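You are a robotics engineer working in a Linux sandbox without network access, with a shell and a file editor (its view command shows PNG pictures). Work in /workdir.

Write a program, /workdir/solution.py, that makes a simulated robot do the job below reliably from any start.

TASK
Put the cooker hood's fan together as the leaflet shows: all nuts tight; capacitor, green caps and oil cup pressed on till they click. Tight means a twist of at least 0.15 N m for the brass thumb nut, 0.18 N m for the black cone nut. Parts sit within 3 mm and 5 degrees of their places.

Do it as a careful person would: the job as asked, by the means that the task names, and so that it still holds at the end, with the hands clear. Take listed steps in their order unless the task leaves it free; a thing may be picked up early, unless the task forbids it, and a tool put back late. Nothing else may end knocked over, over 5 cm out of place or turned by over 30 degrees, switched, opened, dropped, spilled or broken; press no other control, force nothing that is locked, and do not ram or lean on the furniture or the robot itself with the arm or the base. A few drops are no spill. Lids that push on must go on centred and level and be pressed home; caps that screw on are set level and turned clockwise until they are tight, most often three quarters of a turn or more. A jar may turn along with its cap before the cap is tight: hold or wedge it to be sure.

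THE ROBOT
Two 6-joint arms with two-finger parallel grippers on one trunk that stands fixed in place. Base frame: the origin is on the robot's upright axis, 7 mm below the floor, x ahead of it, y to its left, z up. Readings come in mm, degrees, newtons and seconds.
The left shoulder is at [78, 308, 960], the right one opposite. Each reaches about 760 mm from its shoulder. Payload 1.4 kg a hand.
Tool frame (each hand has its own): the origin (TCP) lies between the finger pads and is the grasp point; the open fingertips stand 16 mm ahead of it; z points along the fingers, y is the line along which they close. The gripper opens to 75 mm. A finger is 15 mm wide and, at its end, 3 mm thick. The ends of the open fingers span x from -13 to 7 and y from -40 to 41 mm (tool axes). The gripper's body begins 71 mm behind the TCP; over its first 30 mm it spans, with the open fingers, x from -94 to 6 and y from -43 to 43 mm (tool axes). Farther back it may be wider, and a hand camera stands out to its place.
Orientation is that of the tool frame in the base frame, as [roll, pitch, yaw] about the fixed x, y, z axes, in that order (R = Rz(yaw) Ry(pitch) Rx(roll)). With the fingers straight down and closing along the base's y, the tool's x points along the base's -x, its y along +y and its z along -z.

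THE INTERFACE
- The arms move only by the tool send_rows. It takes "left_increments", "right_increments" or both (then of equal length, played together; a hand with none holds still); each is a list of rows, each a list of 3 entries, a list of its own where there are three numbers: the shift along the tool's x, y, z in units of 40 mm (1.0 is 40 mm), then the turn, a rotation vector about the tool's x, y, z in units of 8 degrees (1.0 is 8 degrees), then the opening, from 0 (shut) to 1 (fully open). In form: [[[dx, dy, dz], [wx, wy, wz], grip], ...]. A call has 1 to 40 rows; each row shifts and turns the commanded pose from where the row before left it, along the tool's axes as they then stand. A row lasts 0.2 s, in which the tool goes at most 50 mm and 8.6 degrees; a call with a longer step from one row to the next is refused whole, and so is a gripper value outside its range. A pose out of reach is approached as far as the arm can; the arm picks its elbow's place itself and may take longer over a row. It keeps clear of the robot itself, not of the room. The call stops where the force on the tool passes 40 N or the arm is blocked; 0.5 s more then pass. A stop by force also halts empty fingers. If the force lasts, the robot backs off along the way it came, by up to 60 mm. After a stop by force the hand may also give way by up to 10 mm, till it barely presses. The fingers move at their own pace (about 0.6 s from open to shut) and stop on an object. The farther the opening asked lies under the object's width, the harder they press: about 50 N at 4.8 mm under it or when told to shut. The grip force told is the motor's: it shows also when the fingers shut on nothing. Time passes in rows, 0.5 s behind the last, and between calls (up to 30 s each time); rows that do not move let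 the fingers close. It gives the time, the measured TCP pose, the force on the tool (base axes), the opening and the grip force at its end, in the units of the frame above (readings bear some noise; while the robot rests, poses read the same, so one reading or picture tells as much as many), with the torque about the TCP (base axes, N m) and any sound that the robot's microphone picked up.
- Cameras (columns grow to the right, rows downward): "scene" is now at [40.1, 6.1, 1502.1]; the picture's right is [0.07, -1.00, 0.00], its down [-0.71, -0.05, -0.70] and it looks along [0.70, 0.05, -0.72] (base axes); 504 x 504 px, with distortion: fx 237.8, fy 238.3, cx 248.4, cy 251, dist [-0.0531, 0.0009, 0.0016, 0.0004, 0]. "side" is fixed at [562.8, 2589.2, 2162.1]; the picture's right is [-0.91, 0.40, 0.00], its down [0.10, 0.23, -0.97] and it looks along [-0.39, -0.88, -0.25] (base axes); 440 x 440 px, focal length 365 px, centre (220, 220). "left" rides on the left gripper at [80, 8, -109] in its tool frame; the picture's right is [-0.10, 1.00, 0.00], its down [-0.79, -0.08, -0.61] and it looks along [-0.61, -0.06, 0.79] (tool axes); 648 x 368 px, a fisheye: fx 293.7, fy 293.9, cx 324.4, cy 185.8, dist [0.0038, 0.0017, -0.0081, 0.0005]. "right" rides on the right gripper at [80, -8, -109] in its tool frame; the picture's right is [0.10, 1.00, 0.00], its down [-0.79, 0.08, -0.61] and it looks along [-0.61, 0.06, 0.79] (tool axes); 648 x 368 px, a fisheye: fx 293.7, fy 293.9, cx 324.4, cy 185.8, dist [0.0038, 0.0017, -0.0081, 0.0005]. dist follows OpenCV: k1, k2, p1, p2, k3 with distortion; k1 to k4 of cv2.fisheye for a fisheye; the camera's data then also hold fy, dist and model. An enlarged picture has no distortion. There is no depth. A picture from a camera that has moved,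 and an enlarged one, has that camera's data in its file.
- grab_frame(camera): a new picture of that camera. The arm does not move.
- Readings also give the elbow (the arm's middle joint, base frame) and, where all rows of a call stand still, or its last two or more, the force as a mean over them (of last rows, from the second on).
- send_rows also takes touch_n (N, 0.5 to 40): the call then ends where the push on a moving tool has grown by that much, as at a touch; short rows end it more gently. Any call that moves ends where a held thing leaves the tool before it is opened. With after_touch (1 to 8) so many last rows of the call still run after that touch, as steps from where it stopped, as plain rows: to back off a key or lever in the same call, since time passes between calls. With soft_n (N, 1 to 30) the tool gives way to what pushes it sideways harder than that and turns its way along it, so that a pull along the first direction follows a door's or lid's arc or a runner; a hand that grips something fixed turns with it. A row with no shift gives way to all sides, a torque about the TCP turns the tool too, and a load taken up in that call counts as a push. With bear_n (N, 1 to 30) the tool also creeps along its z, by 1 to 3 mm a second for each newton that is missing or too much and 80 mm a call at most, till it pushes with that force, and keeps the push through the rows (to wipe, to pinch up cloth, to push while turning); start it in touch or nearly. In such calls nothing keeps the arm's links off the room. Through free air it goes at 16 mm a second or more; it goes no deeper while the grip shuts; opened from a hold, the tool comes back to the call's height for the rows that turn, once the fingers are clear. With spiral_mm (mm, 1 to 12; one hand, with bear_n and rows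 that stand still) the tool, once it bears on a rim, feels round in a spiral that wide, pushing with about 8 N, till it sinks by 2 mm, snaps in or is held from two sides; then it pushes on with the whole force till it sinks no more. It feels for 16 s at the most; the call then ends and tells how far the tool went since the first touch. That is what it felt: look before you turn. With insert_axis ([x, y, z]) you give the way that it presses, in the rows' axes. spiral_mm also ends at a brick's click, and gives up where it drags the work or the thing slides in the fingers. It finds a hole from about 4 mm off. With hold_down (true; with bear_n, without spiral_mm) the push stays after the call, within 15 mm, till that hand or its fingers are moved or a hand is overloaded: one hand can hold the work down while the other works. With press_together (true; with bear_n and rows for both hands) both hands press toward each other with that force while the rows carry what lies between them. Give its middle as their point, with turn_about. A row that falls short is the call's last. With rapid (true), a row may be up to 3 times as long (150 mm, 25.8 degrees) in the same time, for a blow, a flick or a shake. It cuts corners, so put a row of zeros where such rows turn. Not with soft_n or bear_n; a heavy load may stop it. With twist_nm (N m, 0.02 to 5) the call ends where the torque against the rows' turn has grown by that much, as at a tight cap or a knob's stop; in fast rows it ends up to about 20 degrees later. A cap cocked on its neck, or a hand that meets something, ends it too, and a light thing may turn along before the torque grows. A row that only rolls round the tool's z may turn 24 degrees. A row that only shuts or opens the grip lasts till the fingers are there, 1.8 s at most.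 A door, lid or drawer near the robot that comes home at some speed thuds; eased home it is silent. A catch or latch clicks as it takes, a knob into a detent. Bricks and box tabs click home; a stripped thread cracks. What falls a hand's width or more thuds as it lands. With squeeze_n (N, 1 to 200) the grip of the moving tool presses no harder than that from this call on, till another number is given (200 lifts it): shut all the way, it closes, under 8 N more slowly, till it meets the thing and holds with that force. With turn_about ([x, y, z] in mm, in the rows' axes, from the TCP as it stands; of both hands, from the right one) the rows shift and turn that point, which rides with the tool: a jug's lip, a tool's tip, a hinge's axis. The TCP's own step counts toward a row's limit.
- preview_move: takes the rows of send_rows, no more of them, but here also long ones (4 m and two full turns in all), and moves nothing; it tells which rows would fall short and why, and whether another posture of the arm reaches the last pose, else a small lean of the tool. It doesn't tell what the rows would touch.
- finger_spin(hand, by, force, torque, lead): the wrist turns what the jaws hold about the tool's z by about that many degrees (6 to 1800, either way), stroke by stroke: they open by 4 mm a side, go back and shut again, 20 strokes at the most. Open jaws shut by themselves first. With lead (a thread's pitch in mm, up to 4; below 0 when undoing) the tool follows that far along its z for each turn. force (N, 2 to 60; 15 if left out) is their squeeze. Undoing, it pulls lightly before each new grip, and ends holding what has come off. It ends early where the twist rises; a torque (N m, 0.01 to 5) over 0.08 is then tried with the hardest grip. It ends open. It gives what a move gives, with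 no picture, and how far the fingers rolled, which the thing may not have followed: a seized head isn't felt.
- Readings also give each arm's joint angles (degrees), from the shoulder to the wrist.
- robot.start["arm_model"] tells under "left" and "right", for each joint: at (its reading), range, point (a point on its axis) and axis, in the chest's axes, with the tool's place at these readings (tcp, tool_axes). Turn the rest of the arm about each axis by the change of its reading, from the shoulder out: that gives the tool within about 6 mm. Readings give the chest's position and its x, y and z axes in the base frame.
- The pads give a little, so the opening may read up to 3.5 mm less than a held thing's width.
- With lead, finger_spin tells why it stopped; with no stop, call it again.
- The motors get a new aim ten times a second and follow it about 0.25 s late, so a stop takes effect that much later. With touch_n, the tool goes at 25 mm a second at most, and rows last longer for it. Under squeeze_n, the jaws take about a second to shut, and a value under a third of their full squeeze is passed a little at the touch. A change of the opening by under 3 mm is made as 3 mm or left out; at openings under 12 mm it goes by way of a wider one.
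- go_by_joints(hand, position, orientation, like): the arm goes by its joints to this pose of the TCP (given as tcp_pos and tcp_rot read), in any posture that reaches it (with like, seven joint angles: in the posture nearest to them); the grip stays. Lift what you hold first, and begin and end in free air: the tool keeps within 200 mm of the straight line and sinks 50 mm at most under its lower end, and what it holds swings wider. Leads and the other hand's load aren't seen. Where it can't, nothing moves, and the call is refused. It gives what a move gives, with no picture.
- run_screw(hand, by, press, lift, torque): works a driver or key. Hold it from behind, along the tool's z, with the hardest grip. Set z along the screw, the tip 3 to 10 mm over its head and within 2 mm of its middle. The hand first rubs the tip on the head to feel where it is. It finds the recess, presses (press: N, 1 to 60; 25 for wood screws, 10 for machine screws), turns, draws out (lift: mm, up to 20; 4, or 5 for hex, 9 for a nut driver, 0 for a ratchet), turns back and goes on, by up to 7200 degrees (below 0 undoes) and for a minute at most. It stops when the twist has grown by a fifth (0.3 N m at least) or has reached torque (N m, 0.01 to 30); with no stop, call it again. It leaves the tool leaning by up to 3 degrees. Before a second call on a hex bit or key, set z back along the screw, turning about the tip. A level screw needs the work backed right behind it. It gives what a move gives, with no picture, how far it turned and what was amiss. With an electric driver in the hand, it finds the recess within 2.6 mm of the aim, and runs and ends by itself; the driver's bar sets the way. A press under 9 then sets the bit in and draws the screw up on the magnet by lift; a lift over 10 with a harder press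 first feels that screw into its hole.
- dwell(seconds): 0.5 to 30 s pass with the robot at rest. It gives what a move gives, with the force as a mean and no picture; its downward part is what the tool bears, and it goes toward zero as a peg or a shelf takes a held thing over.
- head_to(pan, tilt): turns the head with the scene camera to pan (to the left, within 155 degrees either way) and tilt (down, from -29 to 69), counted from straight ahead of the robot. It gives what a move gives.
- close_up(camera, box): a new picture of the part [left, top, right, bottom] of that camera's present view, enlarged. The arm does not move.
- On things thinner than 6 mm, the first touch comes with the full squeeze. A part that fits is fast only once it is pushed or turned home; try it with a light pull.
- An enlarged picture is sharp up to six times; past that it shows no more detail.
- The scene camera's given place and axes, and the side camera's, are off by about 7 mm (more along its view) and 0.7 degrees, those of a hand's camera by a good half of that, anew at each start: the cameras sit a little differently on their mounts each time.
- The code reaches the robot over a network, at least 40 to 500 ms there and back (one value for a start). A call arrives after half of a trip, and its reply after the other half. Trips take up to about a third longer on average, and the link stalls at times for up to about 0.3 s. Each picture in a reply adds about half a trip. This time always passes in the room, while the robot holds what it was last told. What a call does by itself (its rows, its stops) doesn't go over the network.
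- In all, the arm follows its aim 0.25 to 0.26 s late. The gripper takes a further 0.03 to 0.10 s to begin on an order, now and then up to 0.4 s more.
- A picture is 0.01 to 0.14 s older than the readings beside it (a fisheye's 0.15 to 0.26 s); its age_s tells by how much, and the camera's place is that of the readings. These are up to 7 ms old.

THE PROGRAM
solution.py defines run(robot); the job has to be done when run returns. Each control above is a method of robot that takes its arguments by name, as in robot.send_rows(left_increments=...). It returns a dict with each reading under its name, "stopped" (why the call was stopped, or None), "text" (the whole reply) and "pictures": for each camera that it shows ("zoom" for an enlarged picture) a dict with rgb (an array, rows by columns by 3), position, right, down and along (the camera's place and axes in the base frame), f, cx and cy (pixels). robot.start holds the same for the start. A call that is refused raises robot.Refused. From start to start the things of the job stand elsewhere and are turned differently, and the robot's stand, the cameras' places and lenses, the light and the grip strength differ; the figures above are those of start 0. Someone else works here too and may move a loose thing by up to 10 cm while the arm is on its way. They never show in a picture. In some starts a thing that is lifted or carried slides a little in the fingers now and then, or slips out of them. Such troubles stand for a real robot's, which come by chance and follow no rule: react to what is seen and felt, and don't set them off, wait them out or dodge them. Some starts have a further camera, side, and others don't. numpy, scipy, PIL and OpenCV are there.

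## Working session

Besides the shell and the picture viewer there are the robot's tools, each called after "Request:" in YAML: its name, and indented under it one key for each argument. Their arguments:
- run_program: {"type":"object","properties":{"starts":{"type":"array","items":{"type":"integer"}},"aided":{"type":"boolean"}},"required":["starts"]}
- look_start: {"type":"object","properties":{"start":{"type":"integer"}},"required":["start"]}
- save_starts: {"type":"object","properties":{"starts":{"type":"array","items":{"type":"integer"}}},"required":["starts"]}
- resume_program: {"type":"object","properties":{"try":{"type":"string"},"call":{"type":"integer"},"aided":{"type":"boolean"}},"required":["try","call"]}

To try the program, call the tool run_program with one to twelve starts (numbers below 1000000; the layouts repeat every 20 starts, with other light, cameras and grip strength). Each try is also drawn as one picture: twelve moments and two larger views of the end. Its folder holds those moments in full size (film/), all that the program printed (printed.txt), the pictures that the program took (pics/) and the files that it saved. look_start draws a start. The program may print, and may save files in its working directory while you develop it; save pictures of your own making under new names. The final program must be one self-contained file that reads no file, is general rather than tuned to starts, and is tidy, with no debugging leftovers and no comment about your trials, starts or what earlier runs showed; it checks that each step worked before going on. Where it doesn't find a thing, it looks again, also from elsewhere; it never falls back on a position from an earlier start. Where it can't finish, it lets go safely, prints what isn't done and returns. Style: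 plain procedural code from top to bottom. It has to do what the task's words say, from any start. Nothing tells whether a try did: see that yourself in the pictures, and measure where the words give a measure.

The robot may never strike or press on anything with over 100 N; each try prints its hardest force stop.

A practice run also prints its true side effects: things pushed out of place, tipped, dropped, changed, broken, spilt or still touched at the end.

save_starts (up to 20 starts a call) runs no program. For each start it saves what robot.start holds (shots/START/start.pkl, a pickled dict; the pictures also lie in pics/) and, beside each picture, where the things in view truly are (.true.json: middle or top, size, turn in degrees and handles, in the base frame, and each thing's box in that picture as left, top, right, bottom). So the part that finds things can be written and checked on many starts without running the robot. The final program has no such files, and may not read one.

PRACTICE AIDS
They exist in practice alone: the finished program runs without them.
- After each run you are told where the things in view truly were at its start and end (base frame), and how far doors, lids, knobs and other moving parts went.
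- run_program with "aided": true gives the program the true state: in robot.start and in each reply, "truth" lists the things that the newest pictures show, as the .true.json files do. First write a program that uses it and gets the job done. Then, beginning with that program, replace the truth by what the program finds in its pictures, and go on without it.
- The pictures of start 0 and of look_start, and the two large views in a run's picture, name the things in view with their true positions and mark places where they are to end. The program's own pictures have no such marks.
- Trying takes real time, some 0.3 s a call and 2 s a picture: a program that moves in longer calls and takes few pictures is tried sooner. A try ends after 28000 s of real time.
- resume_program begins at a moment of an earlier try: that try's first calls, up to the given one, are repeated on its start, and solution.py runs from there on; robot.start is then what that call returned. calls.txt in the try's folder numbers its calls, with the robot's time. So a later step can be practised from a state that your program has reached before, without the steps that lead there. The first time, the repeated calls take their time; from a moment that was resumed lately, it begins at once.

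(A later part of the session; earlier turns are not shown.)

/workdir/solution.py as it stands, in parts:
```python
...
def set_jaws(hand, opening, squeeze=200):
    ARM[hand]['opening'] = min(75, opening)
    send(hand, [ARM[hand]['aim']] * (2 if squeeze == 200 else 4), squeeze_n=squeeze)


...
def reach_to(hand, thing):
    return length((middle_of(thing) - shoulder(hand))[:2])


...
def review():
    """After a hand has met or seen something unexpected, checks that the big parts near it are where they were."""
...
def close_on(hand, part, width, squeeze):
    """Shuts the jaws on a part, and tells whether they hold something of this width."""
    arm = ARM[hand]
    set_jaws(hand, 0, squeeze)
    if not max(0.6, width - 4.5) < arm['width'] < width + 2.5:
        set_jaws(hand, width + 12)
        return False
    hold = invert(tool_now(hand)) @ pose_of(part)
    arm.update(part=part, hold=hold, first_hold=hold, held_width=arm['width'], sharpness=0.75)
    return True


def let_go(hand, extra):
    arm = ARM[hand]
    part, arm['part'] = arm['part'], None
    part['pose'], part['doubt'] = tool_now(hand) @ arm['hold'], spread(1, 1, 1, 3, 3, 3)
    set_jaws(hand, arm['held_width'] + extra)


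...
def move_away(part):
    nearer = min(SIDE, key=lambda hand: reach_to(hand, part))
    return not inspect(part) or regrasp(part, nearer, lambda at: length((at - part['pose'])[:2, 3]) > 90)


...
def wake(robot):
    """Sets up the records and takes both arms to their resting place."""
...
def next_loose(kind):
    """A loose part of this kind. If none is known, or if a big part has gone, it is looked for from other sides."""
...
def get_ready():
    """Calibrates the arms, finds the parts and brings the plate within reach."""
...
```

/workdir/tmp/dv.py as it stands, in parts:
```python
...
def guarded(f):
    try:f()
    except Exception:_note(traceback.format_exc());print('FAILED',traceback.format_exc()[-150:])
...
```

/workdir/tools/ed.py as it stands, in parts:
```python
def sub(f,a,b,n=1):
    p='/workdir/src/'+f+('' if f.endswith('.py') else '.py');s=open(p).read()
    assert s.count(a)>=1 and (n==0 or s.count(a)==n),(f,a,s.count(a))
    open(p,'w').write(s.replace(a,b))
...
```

View /workdir/tmp/m.png

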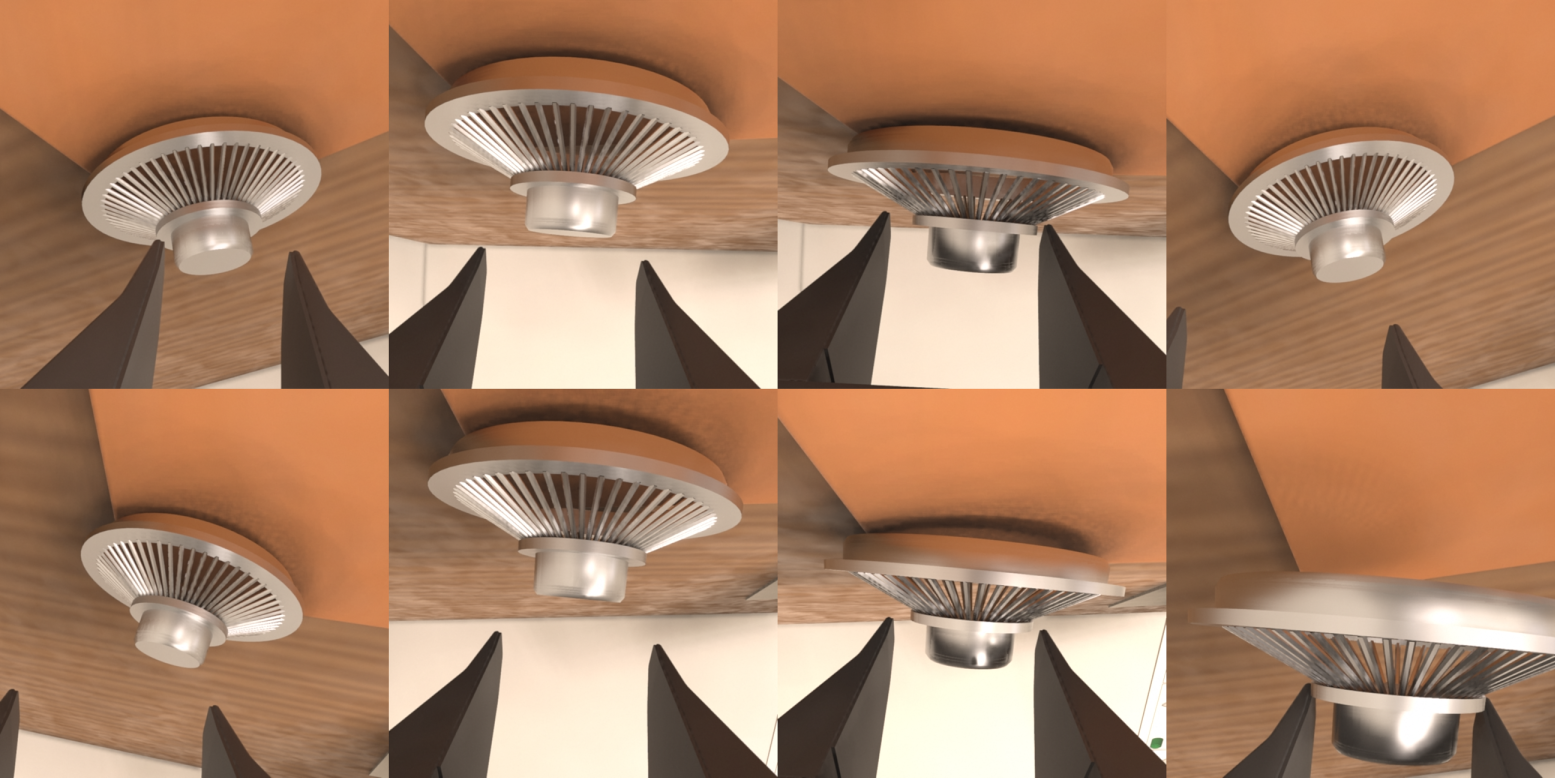

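```bash
cd /workdir; cat > /tmp/e.py <<'EOF'
from ed import *
sub('m8_handle', """        set_jaws(hand, width + 12)
        return False""", """        set_jaws(hand, max(width, arm['width']) + 12)
        return False""")
sub('m8_handle', """    set_jaws(hand, arm['held_width'] + extra)""", """    set_jaws(hand, max(arm['held_width'], arm['width']) + extra)""")
EOF
cd tools; PYTHONPATH=.:$PYTHONPATH python3 /tmp/e.py; cd ..; grep -n "set_jaws\|close_on(" src/m*.py; cat > tmp/x.py <<'EOF'
def run(robot):
    def f():
        wake(robot); get_ready()
        for i in range(5):
            review(); g = next_loose('grease guard')
            if reach_to('right', g) < 560: break
            move_away(g)
        print('attempts', i)
    guarded(f)
EOF
python3 tools/build.py tmp/dv.py tmp/x.py; sync; cat src/m8c_screw.py src/m8d_plate.py
```

```text
src/m3_arm.py:206:def set_jaws(hand, opening, squeeze=200):
src/m8_handle.py:191:def close_on(hand, part, width, squeeze):
src/m8_handle.py:194:    set_jaws(hand, 0, squeeze)
src/m8_handle.py:197:        set_jaws(hand, max(width, arm['width']) + 12)
src/m8_handle.py:208:    set_jaws(hand, max(arm['held_width'], arm['width']) + extra)
src/m8_handle.py:276:    if reach_for(hand, part, grip) and close_on(hand, part, grip_width(kind, grasp), GRIPS[kind][3]):
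src/m8d_plate.py:65:    set_jaws(hand, 0)
src/m8d_plate.py:70:    set_jaws(hand, 30)
2926 lines
# ------------------------------------------------------------------ screwing

def turning_pose(part, height, azimuth, tilt):
    return over(pose(np.eye(3), part['goal'][:3, 3]), height) @ grasp_pose(part['kind'], (azimuth, tilt, 0))


def strokes_on(part, hand, tilt, points, least):
    """The clockwise strokes that begin in sight of a nut, each as its worth, hand, tilt and azimuths."""
    stroke, roll, blockers = [], 0, blockers_for(hand, part, *loose())
    for azimuth in range(720, 0, -8):
        tools = [turning_pose(part, STEPS[part['kind']][1] + extra, azimuth, tilt) for extra in (0, 8, 25)]
        if posture_cost(hand, tools, GRIPS[part['kind']][0] + 12, points, least) is None:
            stroke = []
            continue
        last, roll = roll, joints_for(hand, tools[0])[5]
        stroke = stroke * int(abs(roll - last) < 30)
        if stroke or not any(hidden_share(hand, tool, middle_of(part), 8, blockers) for tool in tools[::2]):
            stroke = stroke + [azimuth]
        if len(stroke) > 2:
            yield 8 * len(stroke) - 3 * abs(tilt - 15) * min(1, len(stroke) / 20), hand, tilt, stroke


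def widest_stroke(part):
    """The hand, the tilt and the azimuths of the longest clockwise stroke on a nut, with less room if need be."""
    points, strokes = obstacles(part, near=middle_of(part) + 60 * UP), []
    points = points[points[:, 2] > WORLD['table'] + STEPS[part['kind']][1] + 2]
    for least in (6, 4, 2.5):
        for hand, tilt in itertools.product(SIDE, range(3, 43, 3)):
            strokes += strokes_on(part, hand, tilt, points, least)
        if strokes and len(max(strokes)[3]) > 7:
            break
    if not strokes:
        raise RuntimeError('no hand can turn the %s' % part['kind'])
    return max(strokes)[1:]


def sweep(hand, tools, opening):
    """Works the jaws, then takes the tool through these poses; tells whether nothing stopped it."""
    arm = ARM[hand]
    wait, arm['opening'] = [arm['aim']] * (0 if opening == arm['opening'] else 2), opening
    corners = [q for q in (joints_for(hand, tool, -5) for tool in tools) if q is not None]
    path = paced(hand, [arm['q']] + corners, 40)
    aims = leading_aims(hand, path)
    return send(hand, wait + aims + [aims[-1], at_rest(hand, path[-1])], squeeze_n=200)


def net_twists(twists):
    """The readings of the twist, less what friction shows while the nut runs freely."""
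    return np.array(twists) - min(np.median(twists), 0.1)


def firm_twists(kind, twists, share=1.2):
    """Which of these readings pass this share of the twist that is asked for."""
    return net_twists(twists) > share * SCREWED[kind]


def turn_nut(hand, part, tools, twists, step):
    """Grips a nut and turns it through these poses, reading its twist at each step; returns how far it got."""
    arm, kind, reached = ARM[hand], part['kind'], 0
    while reached < len(tools) - 1 and firm_twists(kind, twists).sum() < 2:
        ahead = tools[reached + 1:][:1 if firm_twists(kind, twists, 0.7)[-3:].any() else step]
        if not sweep(hand, ahead, 0) or arm['width'] < GRIPS[kind][0] - 4:
            return min(range(len(tools)), key=lambda i: abs(difference(tools[i], tool_now(hand))[5]))
        reached += len(ahead)
        twists.append(arm['torque'][2])
    return reached


def screw_down(part, attempt):
    """Turns a nut clockwise, stroke by stroke, till it is down and has twice taken more than the twist asked for."""
    kind = part['kind']
    width, home = GRIPS[kind][0], STEPS[kind][1]
    hand, tilt, azimuths = widest_stroke(part)
    azimuths = azimuths[min(2 * attempt, len(azimuths) - 3):]
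    note('STROKE', hand, tilt, azimuths[0], azimuths[-1])  #DEV
    ARM[hand]['opening'] = width + 12
    above = joints_for(hand, turning_pose(part, home + 25, azimuths[0], tilt), -5)
    if not (travel(hand, above) and measure_seat(hand, part)):
        return False
    height, allowance, twists, tight = part['seat'][2, 3], np.zeros(3), [0.05, 0.05], False
    glide(hand, turning_pose(part, height, azimuths[0], tilt), 8)
    turns = (azimuths[0] - azimuths[-1]) / 360
    for stroke in range(int(13 / turns)):
        firm = firm_twists(kind, twists)
        if stroke % 3 == 0 or firm.any():
            if not sight_seat(hand, part, 1):
                break
            height = max(part['seat'][2, 3], home)
            tight = firm.sum() >= 2 and is_down(part)
            if tight:
                break
            if not (is_down(part) and firm[-4:].any()):
                twists = list(np.array(twists)[~firm])
        tools = [turning_pose(part, max(height + (azimuth - azimuths[0]) / 360, home), azimuth, tilt)
                 for azimuth in azimuths]
        trim(hand, tools[0], 1.8)
        count = len(twists)  #DEV
        reached = turn_nut(hand, part, tools, twists, 3 if height - turns < home + 1.5 else len(tools))
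        note('TURN', stroke, height, ARM[hand]['width'], reached, np.array(twists[count:]), WORLD['stop'])  #DEV
        height = max(height - turns * reached / len(tools), home)
        back = [turning_pose(part, height, azimuth, tilt) for azimuth in azimuths[:max(reached, 1)][::-1]]
        sweep(hand, [shifted(tool, allowance * i / len(back)) for i, tool in enumerate(back, 1)], width + 12)
        allowance = np.clip(allowance + 0.6 * difference(back[-1], tool_now(hand))[:3], -5, 5)
    part['twist'] = net_twists(twists).max()
    rise(hand, 25)
    return tight
# ------------------------------------------------- pulling the plate within reach

def plate_track(handle, shift):
    """The poses through which the plate goes, turning as it trails, when this point of it is pulled."""
    frames = [WORLD['plate']['pose']]
    for _ in range(3):
        lever = frames[-1][:3, :2] @ handle
        turn = rot_z(math.degrees(np.cross(lever, shift / 3)[2] / (lever @ lever + 125 ** 2)))
        frames.append(shifted(turned_about(frames[-1], frames[-1][:3, 3] + lever, turn), shift / 3))
    return frames[1:]


def in_the_way(frames):
    """The loose parts that the plate would sweep on this track."""
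    def is_swept(part, frame, margin):
        points = apply(invert(frame) @ part['pose'], SHAPES[part['kind']]['skin'])
        return (np.abs(points) < PLATE_SLAB + margin)[:, :2].all(axis=1).any()

    return [part for part in loose() if any(is_swept(part, *at) for at in zip(frames, (4, 8, 12)))]


def plate_cost(frame, margin):
    """How badly the plate lies there: too far or too near, askew, or close to a mat or the table's edge."""
    skin = SHAPES['plate']['skin']
    rim = apply(frame, skin[skin[:, 2] < 5])
    gaps = [(np.abs(apply(invert(mat), rim)) - corner)[:, :2].max(axis=1).min() for mat, corner in WORLD['mats']]
    gaps.append(apply(invert(WORLD['bench']), rim)[:, 0].min() - WORLD['edge'] + 6)
    askew = (heading((invert(WORLD['bench']) @ frame)[:3, 0]) + 45) % 90 - 45
    strain = sum(max(0, length((frame[:3, 3] - shoulder(hand))[:2]) - 410) ** 2 for hand in SIDE) / 200
    strain += max(0, 405 - frame[0, 3]) ** 2 / 15
    return strain + sum(max(0, margin - gap) ** 2 for gap in gaps) / 2 + askew ** 2 / 10


def handle_grasp(handle, shift):
    """The best hand and pose of the tool, as low as can be, for a pull on a post or stud; or None."""
    options = []
    for height in (32, 45, 60) if handle in POSTS else (24,):
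        point = apply(WORLD['plate']['pose'], (*handle, height))
        others, own = obstacles(WORLD['plate'], *fitted(), near=point), obstacles(near=point)
        for hand, azimuth, tilt in itertools.product(SIDE, AZIMUTHS, UPRIGHT_TILTS):
            axes = rot_z(azimuth) @ rot_y(-tilt) @ FINGERS_DOWN
            tools = [pose(axes, point - axes @ (PAD + back * UP)) for back in (0, 20, 40)]
            taking = posture_cost(hand, tools, 30, own, 6)
            leaving = taking and posture_cost(hand, [shifted(tool, shift) for tool in tools], 30, others, 6)
            if leaving:
                options.append((taking + leaving + height + 0.3 * abs(tilt - 36), hand, tools[0]))
    return min(options, key=lambda option: option[0])[1:] if options else None


def pull_plate(handle, shift):
    """Slides the plate by one of its posts or studs; tells whether a hand could get at that."""
    plate, grasp = WORLD['plate'], handle_grasp(handle, shift)
    if grasp is None:
        return False
    hand, tool = grasp
    grip, backward = invert(plate['pose']) @ tool, pose(np.eye(3), -40 * UP)
    note('PULL', hand, grip[:3, 3], 180 - tilt_of(tool), shift, difference(plate_track(handle, shift)[-1], plate['pose'])); before = plate['pose']  #DEV
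    ARM[hand]['opening'] = 30
    if not travel(hand, joints_for(hand, tool @ backward)):
        return False
    if not sight_widely(hand):
        return search_for_plate(hand)
    glide(hand, plate['pose'] @ grip)
    trim(hand, plate['pose'] @ grip)
    set_jaws(hand, 0)
    start = tool_now(hand)
    bear_along(hand, shifted(start, shift + 8 * unit(shift)), 5 * unit(shift), 7)
    relax(hand)
    plate['pose'] = plate_track(handle, (tool_now(hand) - start)[:3, 3] * (1, 1, 0))[-1]
    set_jaws(hand, 30)
    glide(hand, tool_now(hand) @ backward)
    pivot = apply(plate['pose'], (*handle, 0))
    if not find_plate(hand, [turned_about(plate['pose'], pivot, rot_z(yaw)) for yaw in range(-30, 31, 2)], 6):
        search_for_plate(hand)
    note('pulled', difference(plate['pose'], before))  #DEV
    return True


def find_plate(hand, guesses, sway):
    """Looks for the plate within some sway mm of each of these poses."""
    plate = WORLD['plate']
    view = photograph(hand, middle_of(plate), 200 + 4 * sway)
    model = model_of('plate') + [(SHAPES[part['kind']], part['seat']) for part in fitted()]
    blockers, doubt = blockers_for(hand, plate, *fitted()), spread(sway, sway, 1, 0.3, 0.3, 3)
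    guesses = sorted([align(view, model, guess, doubt, blockers) for guess in guesses], key=lambda guess: -guess[1])
    fits = [fit(view, model, guess, doubt, blockers, widths=(8, 5, 3.5, 2.5, 1.5, 1)) for guess, _ in guesses[:6]]
    found = max(fits, key=lambda other: other['score'])
    show(view, 'plate %.2f' % found['score'], (model, found['pose'], blockers))  #DEV
    note('find plate', view['n'], found['score'])  #DEV
    if found['score'] > 0.45:
        plate['pose'] = found['pose']
    return found['score'] > 0.45


def search_for_plate(hand):
    """Looks at the plate from afar, and round its place if it is not there; tells whether it has been moved."""
    plate = WORLD['plate']
    for _ in range(4):
        go_and_look(hand, middle_of(plate), 330, plate, *fitted())
        if sight_widely(hand):
            return False
        frame, steps = plate['pose'], range(-100, 101, 40)
        if find_plate(hand, [frame @ pose(rot_z(yaw), (x, y, 0))
                             for x, y, yaw in itertools.product(steps, steps, range(-30, 31, 5))], 15):
            return True
    raise RuntimeError('the back plate was lost')


def bring_plate():
    """Clears the plate's way and pulls it to where the hands can work on it from above."""
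    shifts = [WORLD['bench'][:3, :2] @ (-depth, across) for depth in range(0, 121, 15) for across in range(-24, 25, 8)]
    stuck, barred = [], []
    for _ in range(10):
        level_plate()
        frame = WORLD['plate']['pose']
        pulls = [(plate_cost(frame, 0) - 22, None, None, [])]
        for handle, shift in itertools.product(set(POSTS + STUDS) - set(barred), shifts):
            if length(shift) > 25 and angle_between(frame[:3, :2] @ handle, shift) < 70:
                track = plate_track(handle, shift)
                parts = in_the_way(track)
                clearing = sum(25 + 999 * (id(part) in stuck) for part in parts)
                pulls.append((plate_cost(track[-1], 18) + 0.05 * length(shift) + clearing, handle, shift, parts))
        _, handle, shift, parts = min(pulls, key=lambda pull: pull[0])
        if handle is None:
            break
        if parts:
            stuck += [] if move_away(parts[0]) else [id(parts[0])]
        elif not pull_plate(handle, shift):
            barred.append(handle)
```

Request:
run_program:
  starts: [272,252,232]

```text
start 272: the program ran to its end; ended at 362 s after 158 calls; force stops 0; side effects: none; picture: runs/067_start272/film.png
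truly, at the start (base frame, mm): fan back plate middle [522.0, 198.0, 808.0], turned 13.0 degrees; fan motor middle [458.0, -152.0, 790.0], turned -170.0 degrees; rubber mount middle [429.0, 432.0, 759.0], turned 71.0 degrees; rubber mount middle [294.0, 382.0, 749.0], turned -114.0 degrees; rubber mount middle [347.0, 664.0, 749.0], turned 31.0 degrees; white shaft spacer middle [373.0, 26.0, 749.0], turned -135.0 degrees; fan impeller middle [645.0, -14.0, 774.0], turned -78.0 degrees; fan housing middle [556.0, 573.0, 814.0], turned -164.0 degrees; grease guard middle [737.0, -208.0, 774.0], turned -54.0 degrees; brass thumb nut middle [305.0, 648.0, 752.0], turned 36.0 degrees; brass thumb nut middle [338.0, 533.0, 762.0], turned 42.0 degrees; brass thumb nut middle [272.0, 606.0, 762.0], turned -168.0 degrees; black cone nut middle [446.0, -315.0, 758.0], turned -58.0 degrees; green push cap middle [371.0, 423.0, 762.0], turned 146.0 degrees; green push cap middle [595.0, 407.0, 762.0], turned 154.0 degrees; green push cap middle [389.0, 351.0, 762.0], turned -106.0 degrees
truly, at the end (base frame, mm): fan back plate middle [441.0, 163.0, 808.0], turned 22.0 degrees; fan motor middle [458.0, -152.0, 790.0], turned -170.0 degrees; rubber mount middle [429.0, 432.0, 759.0], turned 71.0 degrees; rubber mount middle [294.0, 382.0, 749.0], turned -114.0 degrees; rubber mount middle [347.0, 664.0, 749.0], turned 31.0 degrees; white shaft spacer middle [494.0, -16.0, 759.0], turned -156.0 degrees; fan impeller middle [645.0, -14.0, 774.0], turned -78.0 degrees; fan housing middle [556.0, 573.0, 814.0], turned -164.0 degrees; grease guard middle [556.0, -182.0, 774.0], turned -46.0 degrees; brass thumb nut middle [305.0, 648.0, 752.0], turned 36.0 degrees; brass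 thumb nut middle [338.0, 533.0, 762.0], turned 42.0 degrees; brass thumb nut middle [272.0, 606.0, 762.0], turned -168.0 degrees; black cone nut middle [446.0, -315.0, 758.0], turned -58.0 degrees; green push cap middle [371.0, 423.0, 762.0], turned 146.0 degrees; green push cap middle [595.0, 407.0, 762.0], turned 154.0 degrees; brown oil cup middle [587.0, -292.0, 764.0], turned -100.0 degrees
attempts 1

start 252: the program ran to its end; ended at 337 s after 185 calls; force stops 0; side effects: none; picture: runs/067_start252/film.png
truly, at the start (base frame, mm): fan back plate middle [522.0, 198.0, 795.0], turned 13.0 degrees; fan motor middle [458.0, -152.0, 777.0], turned -170.0 degrees; rubber mount middle [429.0, 432.0, 746.0], turned 71.0 degrees; rubber mount middle [294.0, 382.0, 736.0], turned -114.0 degrees; rubber mount middle [347.0, 664.0, 736.0], turned 31.0 degrees; white shaft spacer middle [373.0, 26.0, 736.0], turned -135.0 degrees; fan impeller middle [645.0, -14.0, 761.0], turned -78.0 degrees; fan housing middle [556.0, 573.0, 801.0], turned -164.0 degrees; grease guard middle [737.0, -208.0, 761.0], turned -54.0 degrees; brass thumb nut middle [305.0, 648.0, 739.0], turned 36.0 degrees; brass thumb nut middle [338.0, 533.0, 749.0], turned 42.0 degrees; brass thumb nut middle [272.0, 606.0, 749.0], turned -168.0 degrees; black cone nut middle [446.0, -315.0, 745.0], turned -58.0 degrees; green push cap middle [371.0, 423.0, 749.0], turned 146.0 degrees; green push cap middle [595.0, 407.0, 749.0], turned 154.0 degrees; green push cap middle [389.0, 351.0, 749.0], turned -106.0 degrees
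truly, at the end (base frame, mm): fan back plate middle [437.0, 164.0, 795.0], turned 23.0 degrees; fan motor middle [458.0, -152.0, 777.0], turned -170.0 degrees; rubber mount middle [294.0, 382.0, 736.0], turned -114.0 degrees; rubber mount middle [347.0, 664.0, 736.0], turned 31.0 degrees; white shaft spacer middle [362.0, 22.0, 736.0], turned -134.0 degrees; fan impeller middle [645.0, -14.0, 761.0], turned -78.0 degrees; fan housing middle [556.0, 573.0, 801.0], turned -164.0 degrees; grease guard middle [574.0, -177.0, 761.0], turned -57.0 degrees; brass thumb nut middle [305.0, 648.0, 739.0], turned 36.0 degrees; brass thumb nut middle [338.0, 533.0, 749.0], turned 42.0 degrees; brass thumb nut middle [272.0, 606.0, 749.0], turned -168.0 degrees; black cone nut middle [446.0, -315.0, 745.0], turned -58.0 degrees; green push cap middle [371.0, 423.0, 749.0], turned 146.0 degrees; green push cap middle [595.0, 407.0, 749.0], turned 154.0 degrees; green push cap middle [389.0, 351.0, 749.0], turned -106.0 degrees; brown oil cup middle [587.0, -292.0, 751.0], turned -100.0 degrees
attempts 1

start 232: the program ran to its end; ended at 281 s after 159 calls; force stops 0; side effects: none; picture: runs/067_start232/film.png
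truly, at the start (base frame, mm): fan back plate middle [522.0, 198.0, 797.0], turned 13.0 degrees; fan motor middle [458.0, -152.0, 778.0], turned -170.0 degrees; rubber mount middle [429.0, 432.0, 748.0], turned 71.0 degrees; rubber mount middle [294.0, 382.0, 738.0], turned -114.0 degrees; rubber mount middle [347.0, 664.0, 738.0], turned 31.0 degrees; white shaft spacer middle [373.0, 26.0, 738.0], turned -135.0 degrees; fan impeller middle [645.0, -14.0, 763.0], turned -78.0 degrees; fan housing middle [556.0, 573.0, 803.0], turned -164.0 degrees; grease guard middle [737.0, -208.0, 763.0], turned -54.0 degrees; brass thumb nut middle [305.0, 648.0, 741.0], turned 36.0 degrees; brass thumb nut middle [338.0, 533.0, 751.0], turned 42.0 degrees; brass thumb nut middle [272.0, 606.0, 751.0], turned -168.0 degrees; black cone nut middle [446.0, -315.0, 747.0], turned -58.0 degrees; green push cap middle [371.0, 423.0, 751.0], turned 146.0 degrees; green push cap middle [595.0, 407.0, 751.0], turned 154.0 degrees; green push cap middle [389.0, 351.0, 751.0], turned -106.0 degrees
truly, at the end (base frame, mm): fan back plate middle [442.0, 169.0, 797.0], turned 20.0 degrees; fan motor middle [458.0, -152.0, 778.0], turned -170.0 degrees; rubber mount middle [429.0, 432.0, 748.0], turned 71.0 degrees; rubber mount middle [294.0, 382.0, 738.0], turned -114.0 degrees; rubber mount middle [347.0, 664.0, 738.0], turned 31.0 degrees; white shaft spacer middle [387.0, 497.0, 748.0], turned -30.0 degrees; fan impeller middle [645.0, -14.0, 763.0], turned -78.0 degrees; fan housing middle [556.0, 573.0, 803.0], turned -164.0 degrees; grease guard middle [554.0, -183.0, 763.0], turned -44.0 degrees; brass thumb nut middle [305.0, 648.0, 741.0], turned 36.0 degrees; brass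 thumb nut middle [338.0, 533.0, 751.0], turned 42.0 degrees; brass thumb nut middle [272.0, 606.0, 751.0], turned -168.0 degrees; black cone nut middle [446.0, -315.0, 747.0], turned -58.0 degrees; green push cap middle [371.0, 423.0, 751.0], turned 146.0 degrees; green push cap middle [595.0, 407.0, 751.0], turned 154.0 degrees; green push cap middle [389.0, 351.0, 751.0], turned -106.0 degrees
attempts 1
```

```bash
cd /workdir; for r in 272 252 232; do echo == $r; awk '/inspect grease guard/{f=1} f' runs/067_start$r/log.txt | grep -v "residual\|weight" | cut -c1-150 | head -18; done; echo; echo "guard picks in dev runs:"; for f in runs/05[58]_*/log.txt runs/063_*/log.txt; do awk -v F=$(echo $f | cut -d/ -f2) '/PICK/{g=($0~/grease guard/); if(g)p=$4" "$7$8} g&&/at grasp/{s=$0; sub(/.*at grasp/,"",s)} g&&/arrived/{a=$0; sub(/.*arrived/,"",a)} g&&/closed/{print F,p,a,s,$(NF-1); g=0}' $f; done | awk '{gsub(/ +/," ");print}' | cut -c9-130 | head -70
```

```text
== 272
 322  135 inspect grease guard right 54 0.66 4.09 [1.42 1.66 4.15]
 322  135 PICK right grease guard (15, 60, 0) [ 731.37 -199.44  758.74]
 327  137 sight part 55 0.69 [ 0.94  0.36  0.12 -0.47  0.05 -6.43]
 327  137 hover 1.68 62
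 332  139 arrived [ 1.13  1.19 -0.75]
 333  140 nudge [ 0.   -0.1   0.    0.5  -0.44  0.  ] [-0.06  0.    0.    0.58 -0.58  0.04]
 335  141 nudge [ 0.   -0.09  0.   -0.11 -0.12  0.  ] [ 0.02  0.03 -0.   -0.01 -0.08 -0.  ]
 336  142 nudge [ 0.   -0.11  0.   -0.11  0.06  0.  ] [ 0.24 -0.01  0.01  0.01  0.11 -0.  ]
 337  143 nudge [ 0.   -0.1   0.   -0.15  0.93  0.  ] [-0.05 -0.03  0.01  0.02  0.79 -0.  ]
 337  144 sight part 56 0.69 [-0.04  0.14 -0.34 -0.24 -0.02 -1.75]
 340  145 nudge [ 0.   -0.04  0.   -0.21 -0.33  0.  ] [ 0.04  0.03 -0.08  0.05  0.01 -0.  ]
 341  146 nudge [ 0.   -0.04  0.   -0.17 -0.16  0.  ] [-0.03  0.02 -0.03 -0.03 -0.02 -0.  ]
 342  147 nudge [ 0.   -0.06  0.   -0.11 -0.24  0.  ] [-0.11 -0.07  0.03  0.04  0.01  0.  ]
 344  148 nudge [ 0.   -0.01  0.   -0.16 -0.68  0.  ] [ 0.08  0.05 -0.05 -0.06 -1.07 -0.  ]
 344  148 at grasp [ 0.58 -2.05  0.61 -0.62 -0.8  -2.9 ]
 345  149 closed grease guard 34.8 36
 345  150 load 57 0.78 [-0.06 -0.6  -0.49  0.19 -0.26 -0.32]
 348  151 SET DOWN right [ 547.68 -177.15  755.67] 0.0
== 252
 302  161 inspect grease guard right 71 0.67 3.11 [-2.86 -0.06  2.19]
 302  161 PICK right grease guard (15, 54, 0) [ 733.9  -199.08  743.51]
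 306  163 sight part 72 0.76 [-1.72 -1.06  0.84  0.08  0.34  2.5 ]
 306  163 hover -0.79 62
 309  165 nudge [ 0.   -0.77  0.   -0.9   0.47  0.  ] [-0.06 -0.18  0.71 -1.    0.09 -0.  ]
 311  166 arrived [-7.4  -1.12 -0.16]
 315  169 nudge [ 0.    0.06  0.    0.11 -0.    0.  ] [ 0.17  0.01  0.22  0.05  0.04 -0.  ]
 316  170 nudge [ 0.   -0.06  0.   -0.09  0.62  0.  ] [ 0.19 -0.03 -0.01 -0.14  0.82  0.11]
 316  171 sight part 73 0.76 [ 0.43  3.64  0.65  0.06 -0.22  1.96]
 318  172 nudge [ 0.   -0.03  0.   -0.2  -0.38  0.  ] [-0.3  -0.03  0.24 -0.6  -0.24 -0.05]
 320  174 nudge [ 0.   -0.02  0.    0.03 -0.3   0.  ] [-0.1   0.01 -0.15 -0.05 -0.47 -0.  ]
 322  175 nudge [ 0.    0.05  0.    0.18 -0.23  0.  ] [ 0.19  0.   -0.02  0.08 -0.04 -0.01]
 322  175 at grasp [-0.34 -1.74 -0.89 -0.38  0.46  1.28]
 323  176 closed grease guard 34.7 36
 323  177 load 74 0.78 [-0.03  0.2  -0.25  0.18 -0.73 -0.24]
 325  178 SET DOWN right [ 572.26 -171.34  740.97] 0.0
 328  180 load 75 0.79 [-1.16  0.04  1.27 -0.02 -2.96  0.01]
 332  182 nudge [ 0.    0.39  0.   -0.37 -0.    0.  ] [ 0.16  0.06  0.02 -0.09  0.    0.  ]
== 232
 251  135 inspect grease guard right 54 0.79 3.59 [-1.24 -0.61  1.39]
 251  135 PICK right grease guard (0, 54, 0) [ 729.45 -201.06  744.73]
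 256  137 sight part 55 0.78 [ 0.83 -1.04  0.36  0.03 -0.05  0.37]
 256  137 hover -2.29 62
 257  138 nudge [ 0.    0.13  0.   -0.51  0.65  0.  ] [ 0.03  0.13 -0.22 -0.58  0.5   0.1 ]
 258  139 nudge [0.   0.07 0.   0.3  0.29 0.  ] [-0.03 -0.03  0.05  0.06  0.22 -0.02]
 260  140 arrived [-2.96 -0.28 -0.49]
 261  141 nudge [ 0.   -0.14  0.   -0.33  0.17  0.  ] [ 0.   -0.02 -0.05 -0.03  0.08 -0.  ]
 262  142 nudge [ 0.   -0.1   0.   -0.25  0.09  0.  ] [ 0.03  0.08 -0.07 -0.41 -0.01  0.  ]
 263  143 nudge [ 0.   -0.16  0.    0.24  0.23  0.  ] [ 0.02 -0.04  0.03  0.35  0.32 -0.  ]
 264  144 nudge [ 0.   -0.13  0.   -0.15 -0.02  0.  ] [ 0.04 -0.01 -0.02 -0.32 -0.02  0.  ]
 264  145 sight part 56 0.75 [ 0.44  0.13  0.29 -0.01 -0.05  0.46]
 265  146 nudge [ 0.   -0.09  0.    0.07  0.18  0.  ] [-0.01  0.1  -0.28  0.63  0.39  0.13]
 266  147 nudge [ 0.   -0.08  0.   -0.27 -0.2   0.  ] [-0.01  0.03 -0.   -0.33 -0.11 -0.02]
 267  148 nudge [ 0.   -0.11  0.    0.07 -0.15  0.  ] [-0.01 -0.01 -0.04  0.07 -0.22  0.  ]
 268  149 nudge [ 0.   -0.09  0.    0.04  0.03  0.  ] [ 0.03  0.01  0.01 -0.   -0.    0.  ]
 268  149 at grasp [ 0.24 -0.46  1.08  0.24  0.26  0.72]
 270  150 closed grease guard 34.7 36

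guard picks in dev runs:
t219 right (225,42, [-1.96 1.48 -0.49] [ 0.21 -0. 0.29 0.21 0.31 -0.91] 34.6
t220 right (0,42, [-1.38 1.01 -1.07] [-0.15 -0.07 -0.04 -0.41 -0.04 -1.28] 34.6
t221 right (165,54, [-6.08 3.03 -2.19] [ 0.54 0.18 0.47 -0.66 0.16 -0.47] 34.6
t222 right (0,48, [-0.69 -1.32 1.31] [ 0.88 -0.62 1.27 0.54 -0.48 0.62] 34.6
t225 right (180,48, [ 0.11 0.15 -0.88] [ 0.26 -0.37 0.41 0.54 -0.3 0.59] 34.6
t226 right (255,54, [ 0.72 -2.18 -0.91] [-0.3 0.41 -0.43 0.9 -0.34 2.35] 34.8
t226 right (45,24, [ 1.29 -0.49 0.79] [ 0.14 -0.29 0.67 0.37 -0.18 0.04] 34.6
t229 right (345,36, [-1.86 2.24 -0.99] [-0.23 0.06 0.45 -1.04 0.11 -0.04] 34.8
t231 right (345,42, [ 0.39 2.71 -0.48] [ 0.25 0.3 0.52 -1.08 -0.26 -0.63] 34.6
t232 right (195,60, [-2.93 -0.31 -1.03] [-0.01 0.96 1.74 0.57 -0.16 3. ] 34.7
t232 left (300,30, [-1. 0.09 0.23] [ 0.07 0.41 -0.06 0.47 -0.21 0.34] 34.7
t235 right (255,42, [ 1.38 -0.96 1.31] [-0.03 -0.3 -0.3 0.25 -0.26 0.15] 34.8
t236 right (180,54, [-0.91 -0.64 -0.1 ] [ 1.63 0.79 3.2 0.35 -0.21 -0.49] 35.0
t239 right (225,42, [-1.65 0.64 -0.95] [ 0.36 -0.04 0.67 -0.4 -0.31 -0.26] 34.6
t233 right (195,42, [-1.79 0.2 -0.7 ] [-0.29 0.1 0.25 -0.3 -0.05 0.91] 34.8
t252 right (0,60, [-3.33 3.51 -0.47] [-2.61 -1.56 -3.63 -0.96 0.63 -0.58] 34.7
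t252 right (0,42, [-0.46 -0.93 0.21] [ 0.34 0.71 -0.08 0.52 -0.08 0.83] 34.7
t253 right (195,42, [-8.38 1.76 -4.18] [ 1.15 -0.27 4.28 -0.8 -0.22 -0.38] 35.0
t254 right (345,42, [-0.48 0.21 0.38] [ 0.28 0.2 0.04 0.57 -0.4 0.35] 34.6
t255 right (255,42, [ 0.38 -1.17 0.85] [-0.02 0.38 -0.29 -0.92 0.26 -2.3 ] 35.0
t256 right (180,54, [-0.81 -2.42 1.27] [ 0.61 -0.32 0.36 0.84 -0.17 0.56] 34.8
t257 right (345,36, [-2.19 1.33 -0.23] [-2.48 1.38 -2.99 -0.36 0.46 -2.34] 34.7
t258 right (195,54, [ 0.18 2.49 -1.87] [-0.34 0.01 -0.25 -0.49 0.25 0.38] 34.7
t259 right (225,42, [-1.65 -1.08 -0.98] [ 0.34 0.58 0.66 0.55 -0.36 -0.01] 34.5
t260 right (345,42, [ 0.66 0.74 -0.31] [-0.03 0.13 -0.23 0.11 -0.24 -0.04] 34.7
t261 right (165,54, [-3.13 0.81 -0.82] [ 0.12 0.14 0.68 -0.71 -0.02 -0.41] 34.6
t262 right (15,42, [-2.4 -0.05 -0.23] [ 0.75 -0.58 1.57 0.6 -0.46 0.55] 34.8
t263 right (165,48, [ 1.09 4.1 -0.76] [ 0.34 0.25 -0.29 -2.53 -0.37 -6.96] 34.6
t264 right (30,54, [-4.69 -1.94 -1.23] [ 1.87 0.53 3.83 -0.18 -0.68 -0.27] 47.2
t264 right (0,54, [-0.28 -1.15 0.35] [ 0.28 -0.18 -0.43 0.25 0.09 -0.29] 34.7
t266 right (255,54, [-3.74 1.83 -0.7 ] [ 2.11 0.38 3.54 -0.41 -0.23 0.71] 41.3
t266 right (225,54, [0.68 1.61 0. ] [ 0.17 0.02 -0.61 -0.83 -0.04 -0.54] 34.6
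t267 right (345,30, [1.5 1.08 1.31] [ 0.28 0.44 -0.41 0.43 -0.42 1.53] 34.5
t268 right (225,42, [ 0.16 -0.06 0.35] [ 0.23 -0.57 0.05 -0.05 -0.25 1.08] 34.8
t269 right (345,36, [-2.21 1.84 -1.09] [-1.49 0.71 -1.13 -0.11 0.46 0.64] 35.0
t270 right (345,24, [-1.51 0.45 -1.28] [-0.08 0.01 -0.75 -0.37 0.05 -0.09] 34.8
t271 right (345,42, [-0.38 1.73 -0.06] [-0.07 0.13 0.06 0.16 -0.29 -0.07] 34.9
t500 right (0,42, [ 0.14 1.04 -0.32] [ 0.44 0.36 0.47 -0.35 -0.3 -0.09] 34.6
```

```bash
cd /workdir; for r in 063_start264 063_start266 058_start253 055_start236 058_start252; do echo == $r; awk '/PICK right grease guard/{f=1} f{print} f&&/closed/{exit}' runs/$r/log.txt | grep -v "residual\|weight" | cut -c6-130; done
```

```text
== 063_start264
1286 PICK right grease guard (30, 54, 0) [ 705.64 -117.84  755.06]
1288 sight part 379 0.82 [ 0.52 -1.31  0.52  0.05  0.06 -0.  ]
1288 hover -2.69 62
1289 nudge [ 0.    0.14  0.   -0.73  0.71  0.  ] [-0.01 -0.05  0.13 -1.73  0.96  0.01]
1290 nudge [ 0.    0.14  0.    0.86 -0.27  0.  ] [ 0.07  0.03 -0.06  0.44  0.01 -0.  ]
1291 arrived [-4.69 -1.94 -1.23]
1292 nudge [ 0.   -0.32  0.   -0.41  0.32  0.  ] [ 0.01 -0.02 -0.    0.   -0.03 -0.01]
1293 nudge [ 0.   -0.31  0.   -0.4   0.39  0.  ] [ 0.09 -0.02  0.05 -0.38  0.12  0.11]
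1294 nudge [ 0.   -0.34  0.   -0.01  0.66  0.  ] [-0.   -0.08  0.07  0.06  0.73 -0.01]
1295 nudge [ 0.   -0.29  0.   -0.13 -0.09  0.  ] [ 0.13  0.06 -0.01  0.   -0.    0.  ]
1296 sight part 380 0.73 [-0.5   2.    0.24  0.08 -0.    0.01]
1297 nudge [ 0.   -0.34  0.   -0.18 -0.38  0.  ] [ 0.18 -0.09  0.21 -0.21  0.09  0.01]
1298 nudge [ 0.   -0.39  0.   -0.05  0.26  0.  ] [-0.32 -0.07  0.07 -0.    0.01 -0.  ]
1300 nudge [ 0.   -0.26  0.   -0.37  0.23  0.  ] [-0.04  0.    0.   -0.    0.12 -0.  ]
1300 at grasp [ 1.87  0.53  3.83 -0.18 -0.68 -0.27]
1301 closed grease guard 47.2 36
== 063_start266
1001 PICK right grease guard (255, 54, 0) [ 719.26 -318.77  757.04]
1003 sight part 296 0.74 [-0.14 -1.82  0.49 -0.16  0.52 -3.88]
1003 hover -7.23 62
1005 nudge [ 0.   -0.38  0.   -0.56  0.04  0.  ] [-0.04  0.05  0.52 -0.6  -0.09  0.01]
1006 arrived [-3.74  1.83 -0.7 ]
1007 nudge [ 0.   -0.2   0.   -0.39 -0.61  0.  ] [ 0.03 -0.04  0.06 -0.04 -0.27  0.02]
1008 nudge [ 0.   -0.2   0.   -0.38 -0.2   0.  ] [ 0.04  0.   -0.01 -0.01 -0.02 -0.  ]
1009 nudge [ 0.   -0.21  0.   -0.33 -0.03  0.  ] [ 0.01  0.    0.   -0.   -0.02  0.  ]
1010 nudge [ 0.   -0.22  0.   -0.32  0.04  0.  ] [-0.01  0.   -0.01 -0.01 -0.   -0.  ]
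1011 sight part 297 0.74 [ 0.85  2.19 -0.09  0.05 -0.28  1.37]
1012 nudge [ 0.   -0.09  0.   -0.59 -0.65  0.  ] [-0.2  -0.01  0.02 -0.32 -0.33 -0.06]
1014 nudge [ 0.   -0.07  0.   -0.15  0.15  0.  ] [ 0.07 -0.01  0.01 -0.09  0.01  0.  ]
1015 nudge [ 0.   -0.09  0.    0.    0.41  0.  ] [-0.04 -0.04  0.46 -0.06  0.45 -0.01]
1015 at grasp [ 2.11  0.38  3.54 -0.41 -0.23  0.71]
1016 closed grease guard 41.3 36
== 058_start253
1271 PICK right grease guard (195, 42, 0) [ 618.09 -521.06  748.16]
1273 sight part 341 0.76 [-0.03  1.01  0.62 -0.13  0.25 -0.96]
1273 hover 2.55 62
1275 nudge [ 0.   -0.07  0.    0.07 -0.81  0.  ] [-0.15 -0.31  1.49 -0.01 -1.09  0.  ]
1276 arrived [-8.38  1.76 -4.18]
1277 nudge [ 0.   -0.69  0.   -0.67 -0.48  0.  ] [ 0.06 -0.06  0.05 -0.16 -0.1   0.02]
1278 nudge [ 0.   -0.66  0.   -0.56 -0.14  0.  ] [ 0.    0.05 -0.1   0.08  0.08 -0.  ]
1279 nudge [ 0.   -0.66  0.   -0.54 -0.22  0.  ] [-0.05 -0.05  0.1  -0.08  0.01 -0.  ]
1280 nudge [ 0.   -0.65  0.   -0.55 -0.43  0.  ] [ 0.02  0.04 -0.1   0.09 -0.09  0.  ]
1281 sight part 342 0.77 [ 0.84 -0.02  0.4  -0.1  -0.18 -0.03]
1282 nudge [ 0.   -0.69  0.   -0.61 -0.21  0.  ] [ 0.02 -0.04  0.03 -0.06  0.03  0.1 ]
1283 nudge [ 0.   -0.66  0.   -0.57 -0.14  0.  ] [-0.01 -0.01  0.02 -0.17 -0.01 -0.01]
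1284 nudge [ 0.   -0.66  0.   -0.42 -0.17  0.  ] [-0.05  0.08 -0.54 -0.04 -0.1  -0.11]
1285 nudge [ 0.   -0.5   0.    0.1  -0.28  0.  ] [ 0.   -0.12  0.09 -0.01 -0.2   0.01]
1285 at grasp [ 1.15 -0.27  4.28 -0.8  -0.22 -0.38]
1286 closed grease guard 35.0 36
== 055_start236
1157 PICK right grease guard (180, 54, 0) [ 690.54 -331.29  755.86]
1158 REPLY right ['stops so far: 1, the hardest at 40 N']
1159 sight part 325 0.74 [ 0.44  0.1   0.39  0.21 -0.11  1.68]
1159 hover 2.5 62
1160 REPLY right ['stops so far: 1, the hardest at 40 N']
1160 nudge [ 0.    0.03  0.   -0.29 -0.81  0.  ] [-0.03  0.03 -0.07 -0.54 -0.86 -0.01]
1161 REPLY right ['stops so far: 1, the hardest at 40 N']
1161 arrived [-0.91 -0.64 -0.1 ]
1162 REPLY right ['stops so far: 1, the hardest at 40 N']
1162 nudge [ 0.   -0.04  0.   -0.09  0.28  0.  ] [-0.04  0.   -0.01 -0.23  0.51 -0.01]
1163 REPLY right ['stops so far: 1, the hardest at 40 N']
1163 nudge [ 0.   -0.05  0.    0.19 -0.4   0.  ] [-0.03 -0.08 -0.01 -0.02 -0.2   0.  ]
1164 REPLY right ['stops so far: 1, the hardest at 40 N']
1164 nudge [ 0.    0.02  0.    0.23 -0.32  0.  ] [-0.06 -0.05  0.04  0.43 -0.54 -0.  ]
1165 sight part 326 0.78 [ 0.21 -0.78 -0.06 -0.08  0.07 -0.96]
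1166 REPLY right ['stops so far: 1, the hardest at 40 N']
1166 nudge [ 0.    0.1   0.   -0.37  0.35  0.  ] [ 0.11  0.02  0.05 -0.18  0.59 -0.15]
1167 REPLY right ['stops so far: 1, the hardest at 40 N']
1167 nudge [ 0.    0.09  0.   -0.3   0.15  0.  ] [-0.03  0.09  0.64 -0.47  0.05  0.02]
1168 REPLY right ['stops so far: 1, the hardest at 40 N']
1168 nudge [ 0.   -0.23  0.   -0.53 -0.03  0.  ] [ 0.01 -0.08  0.2  -0.19  0.02 -0.  ]
1169 REPLY right ['stops so far: 1, the hardest at 40 N']
1169 nudge [ 0.   -0.22  0.   -0.56 -0.01  0.  ] [-0.07 -0.01  0.06 -0.34  0.   -0.  ]
1169 at grasp [ 1.63  0.79  3.2   0.35 -0.21 -0.49]
1170 REPLY right ['stops so far: 1, the hardest at 40 N']
1170 closed grease guard 35.0 36
== 058_start252
1293 PICK right grease guard (0, 60, 0) [ 732.66 -199.9   744.28]
1295 sight part 391 0.72 [-0.71 -1.87  0.46 -0.19  0.06 -3.63]
1295 hover -0.32 62
1296 arrived [-3.33  3.51 -0.47]
1298 nudge [ 0.   -0.12  0.    0.04  0.38  0.  ] [-0.04 -0.07  0.02 -0.07  0.14 -0.  ]
1299 sight part 392 0.76 [-0.03  1.77  0.48 -0.01 -0.04  0.91]
1300 nudge [ 0.   -0.12  0.    0.09 -0.53  0.  ] [-0.   -0.03  0.05  0.06 -0.37  0.03]
1301 nudge [ 0.   -0.09  0.   -0.05 -0.17  0.  ] [-0.14  0.03 -0.07  0.02 -0.03  0.  ]
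1302 nudge [ 0.   -0.12  0.    0.07 -0.68  0.  ] [ 0.15 -0.    0.05 -0.04 -0.58 -0.  ]
1303 nudge [ 0.   -0.11  0.   -0.03  0.51  0.  ] [-0.03 -0.02 -0.68  0.02  0.01  0.01]
1303 at grasp [-2.61 -1.56 -3.63 -0.96  0.63 -0.58]
1304 closed grease guard 34.7 36
```

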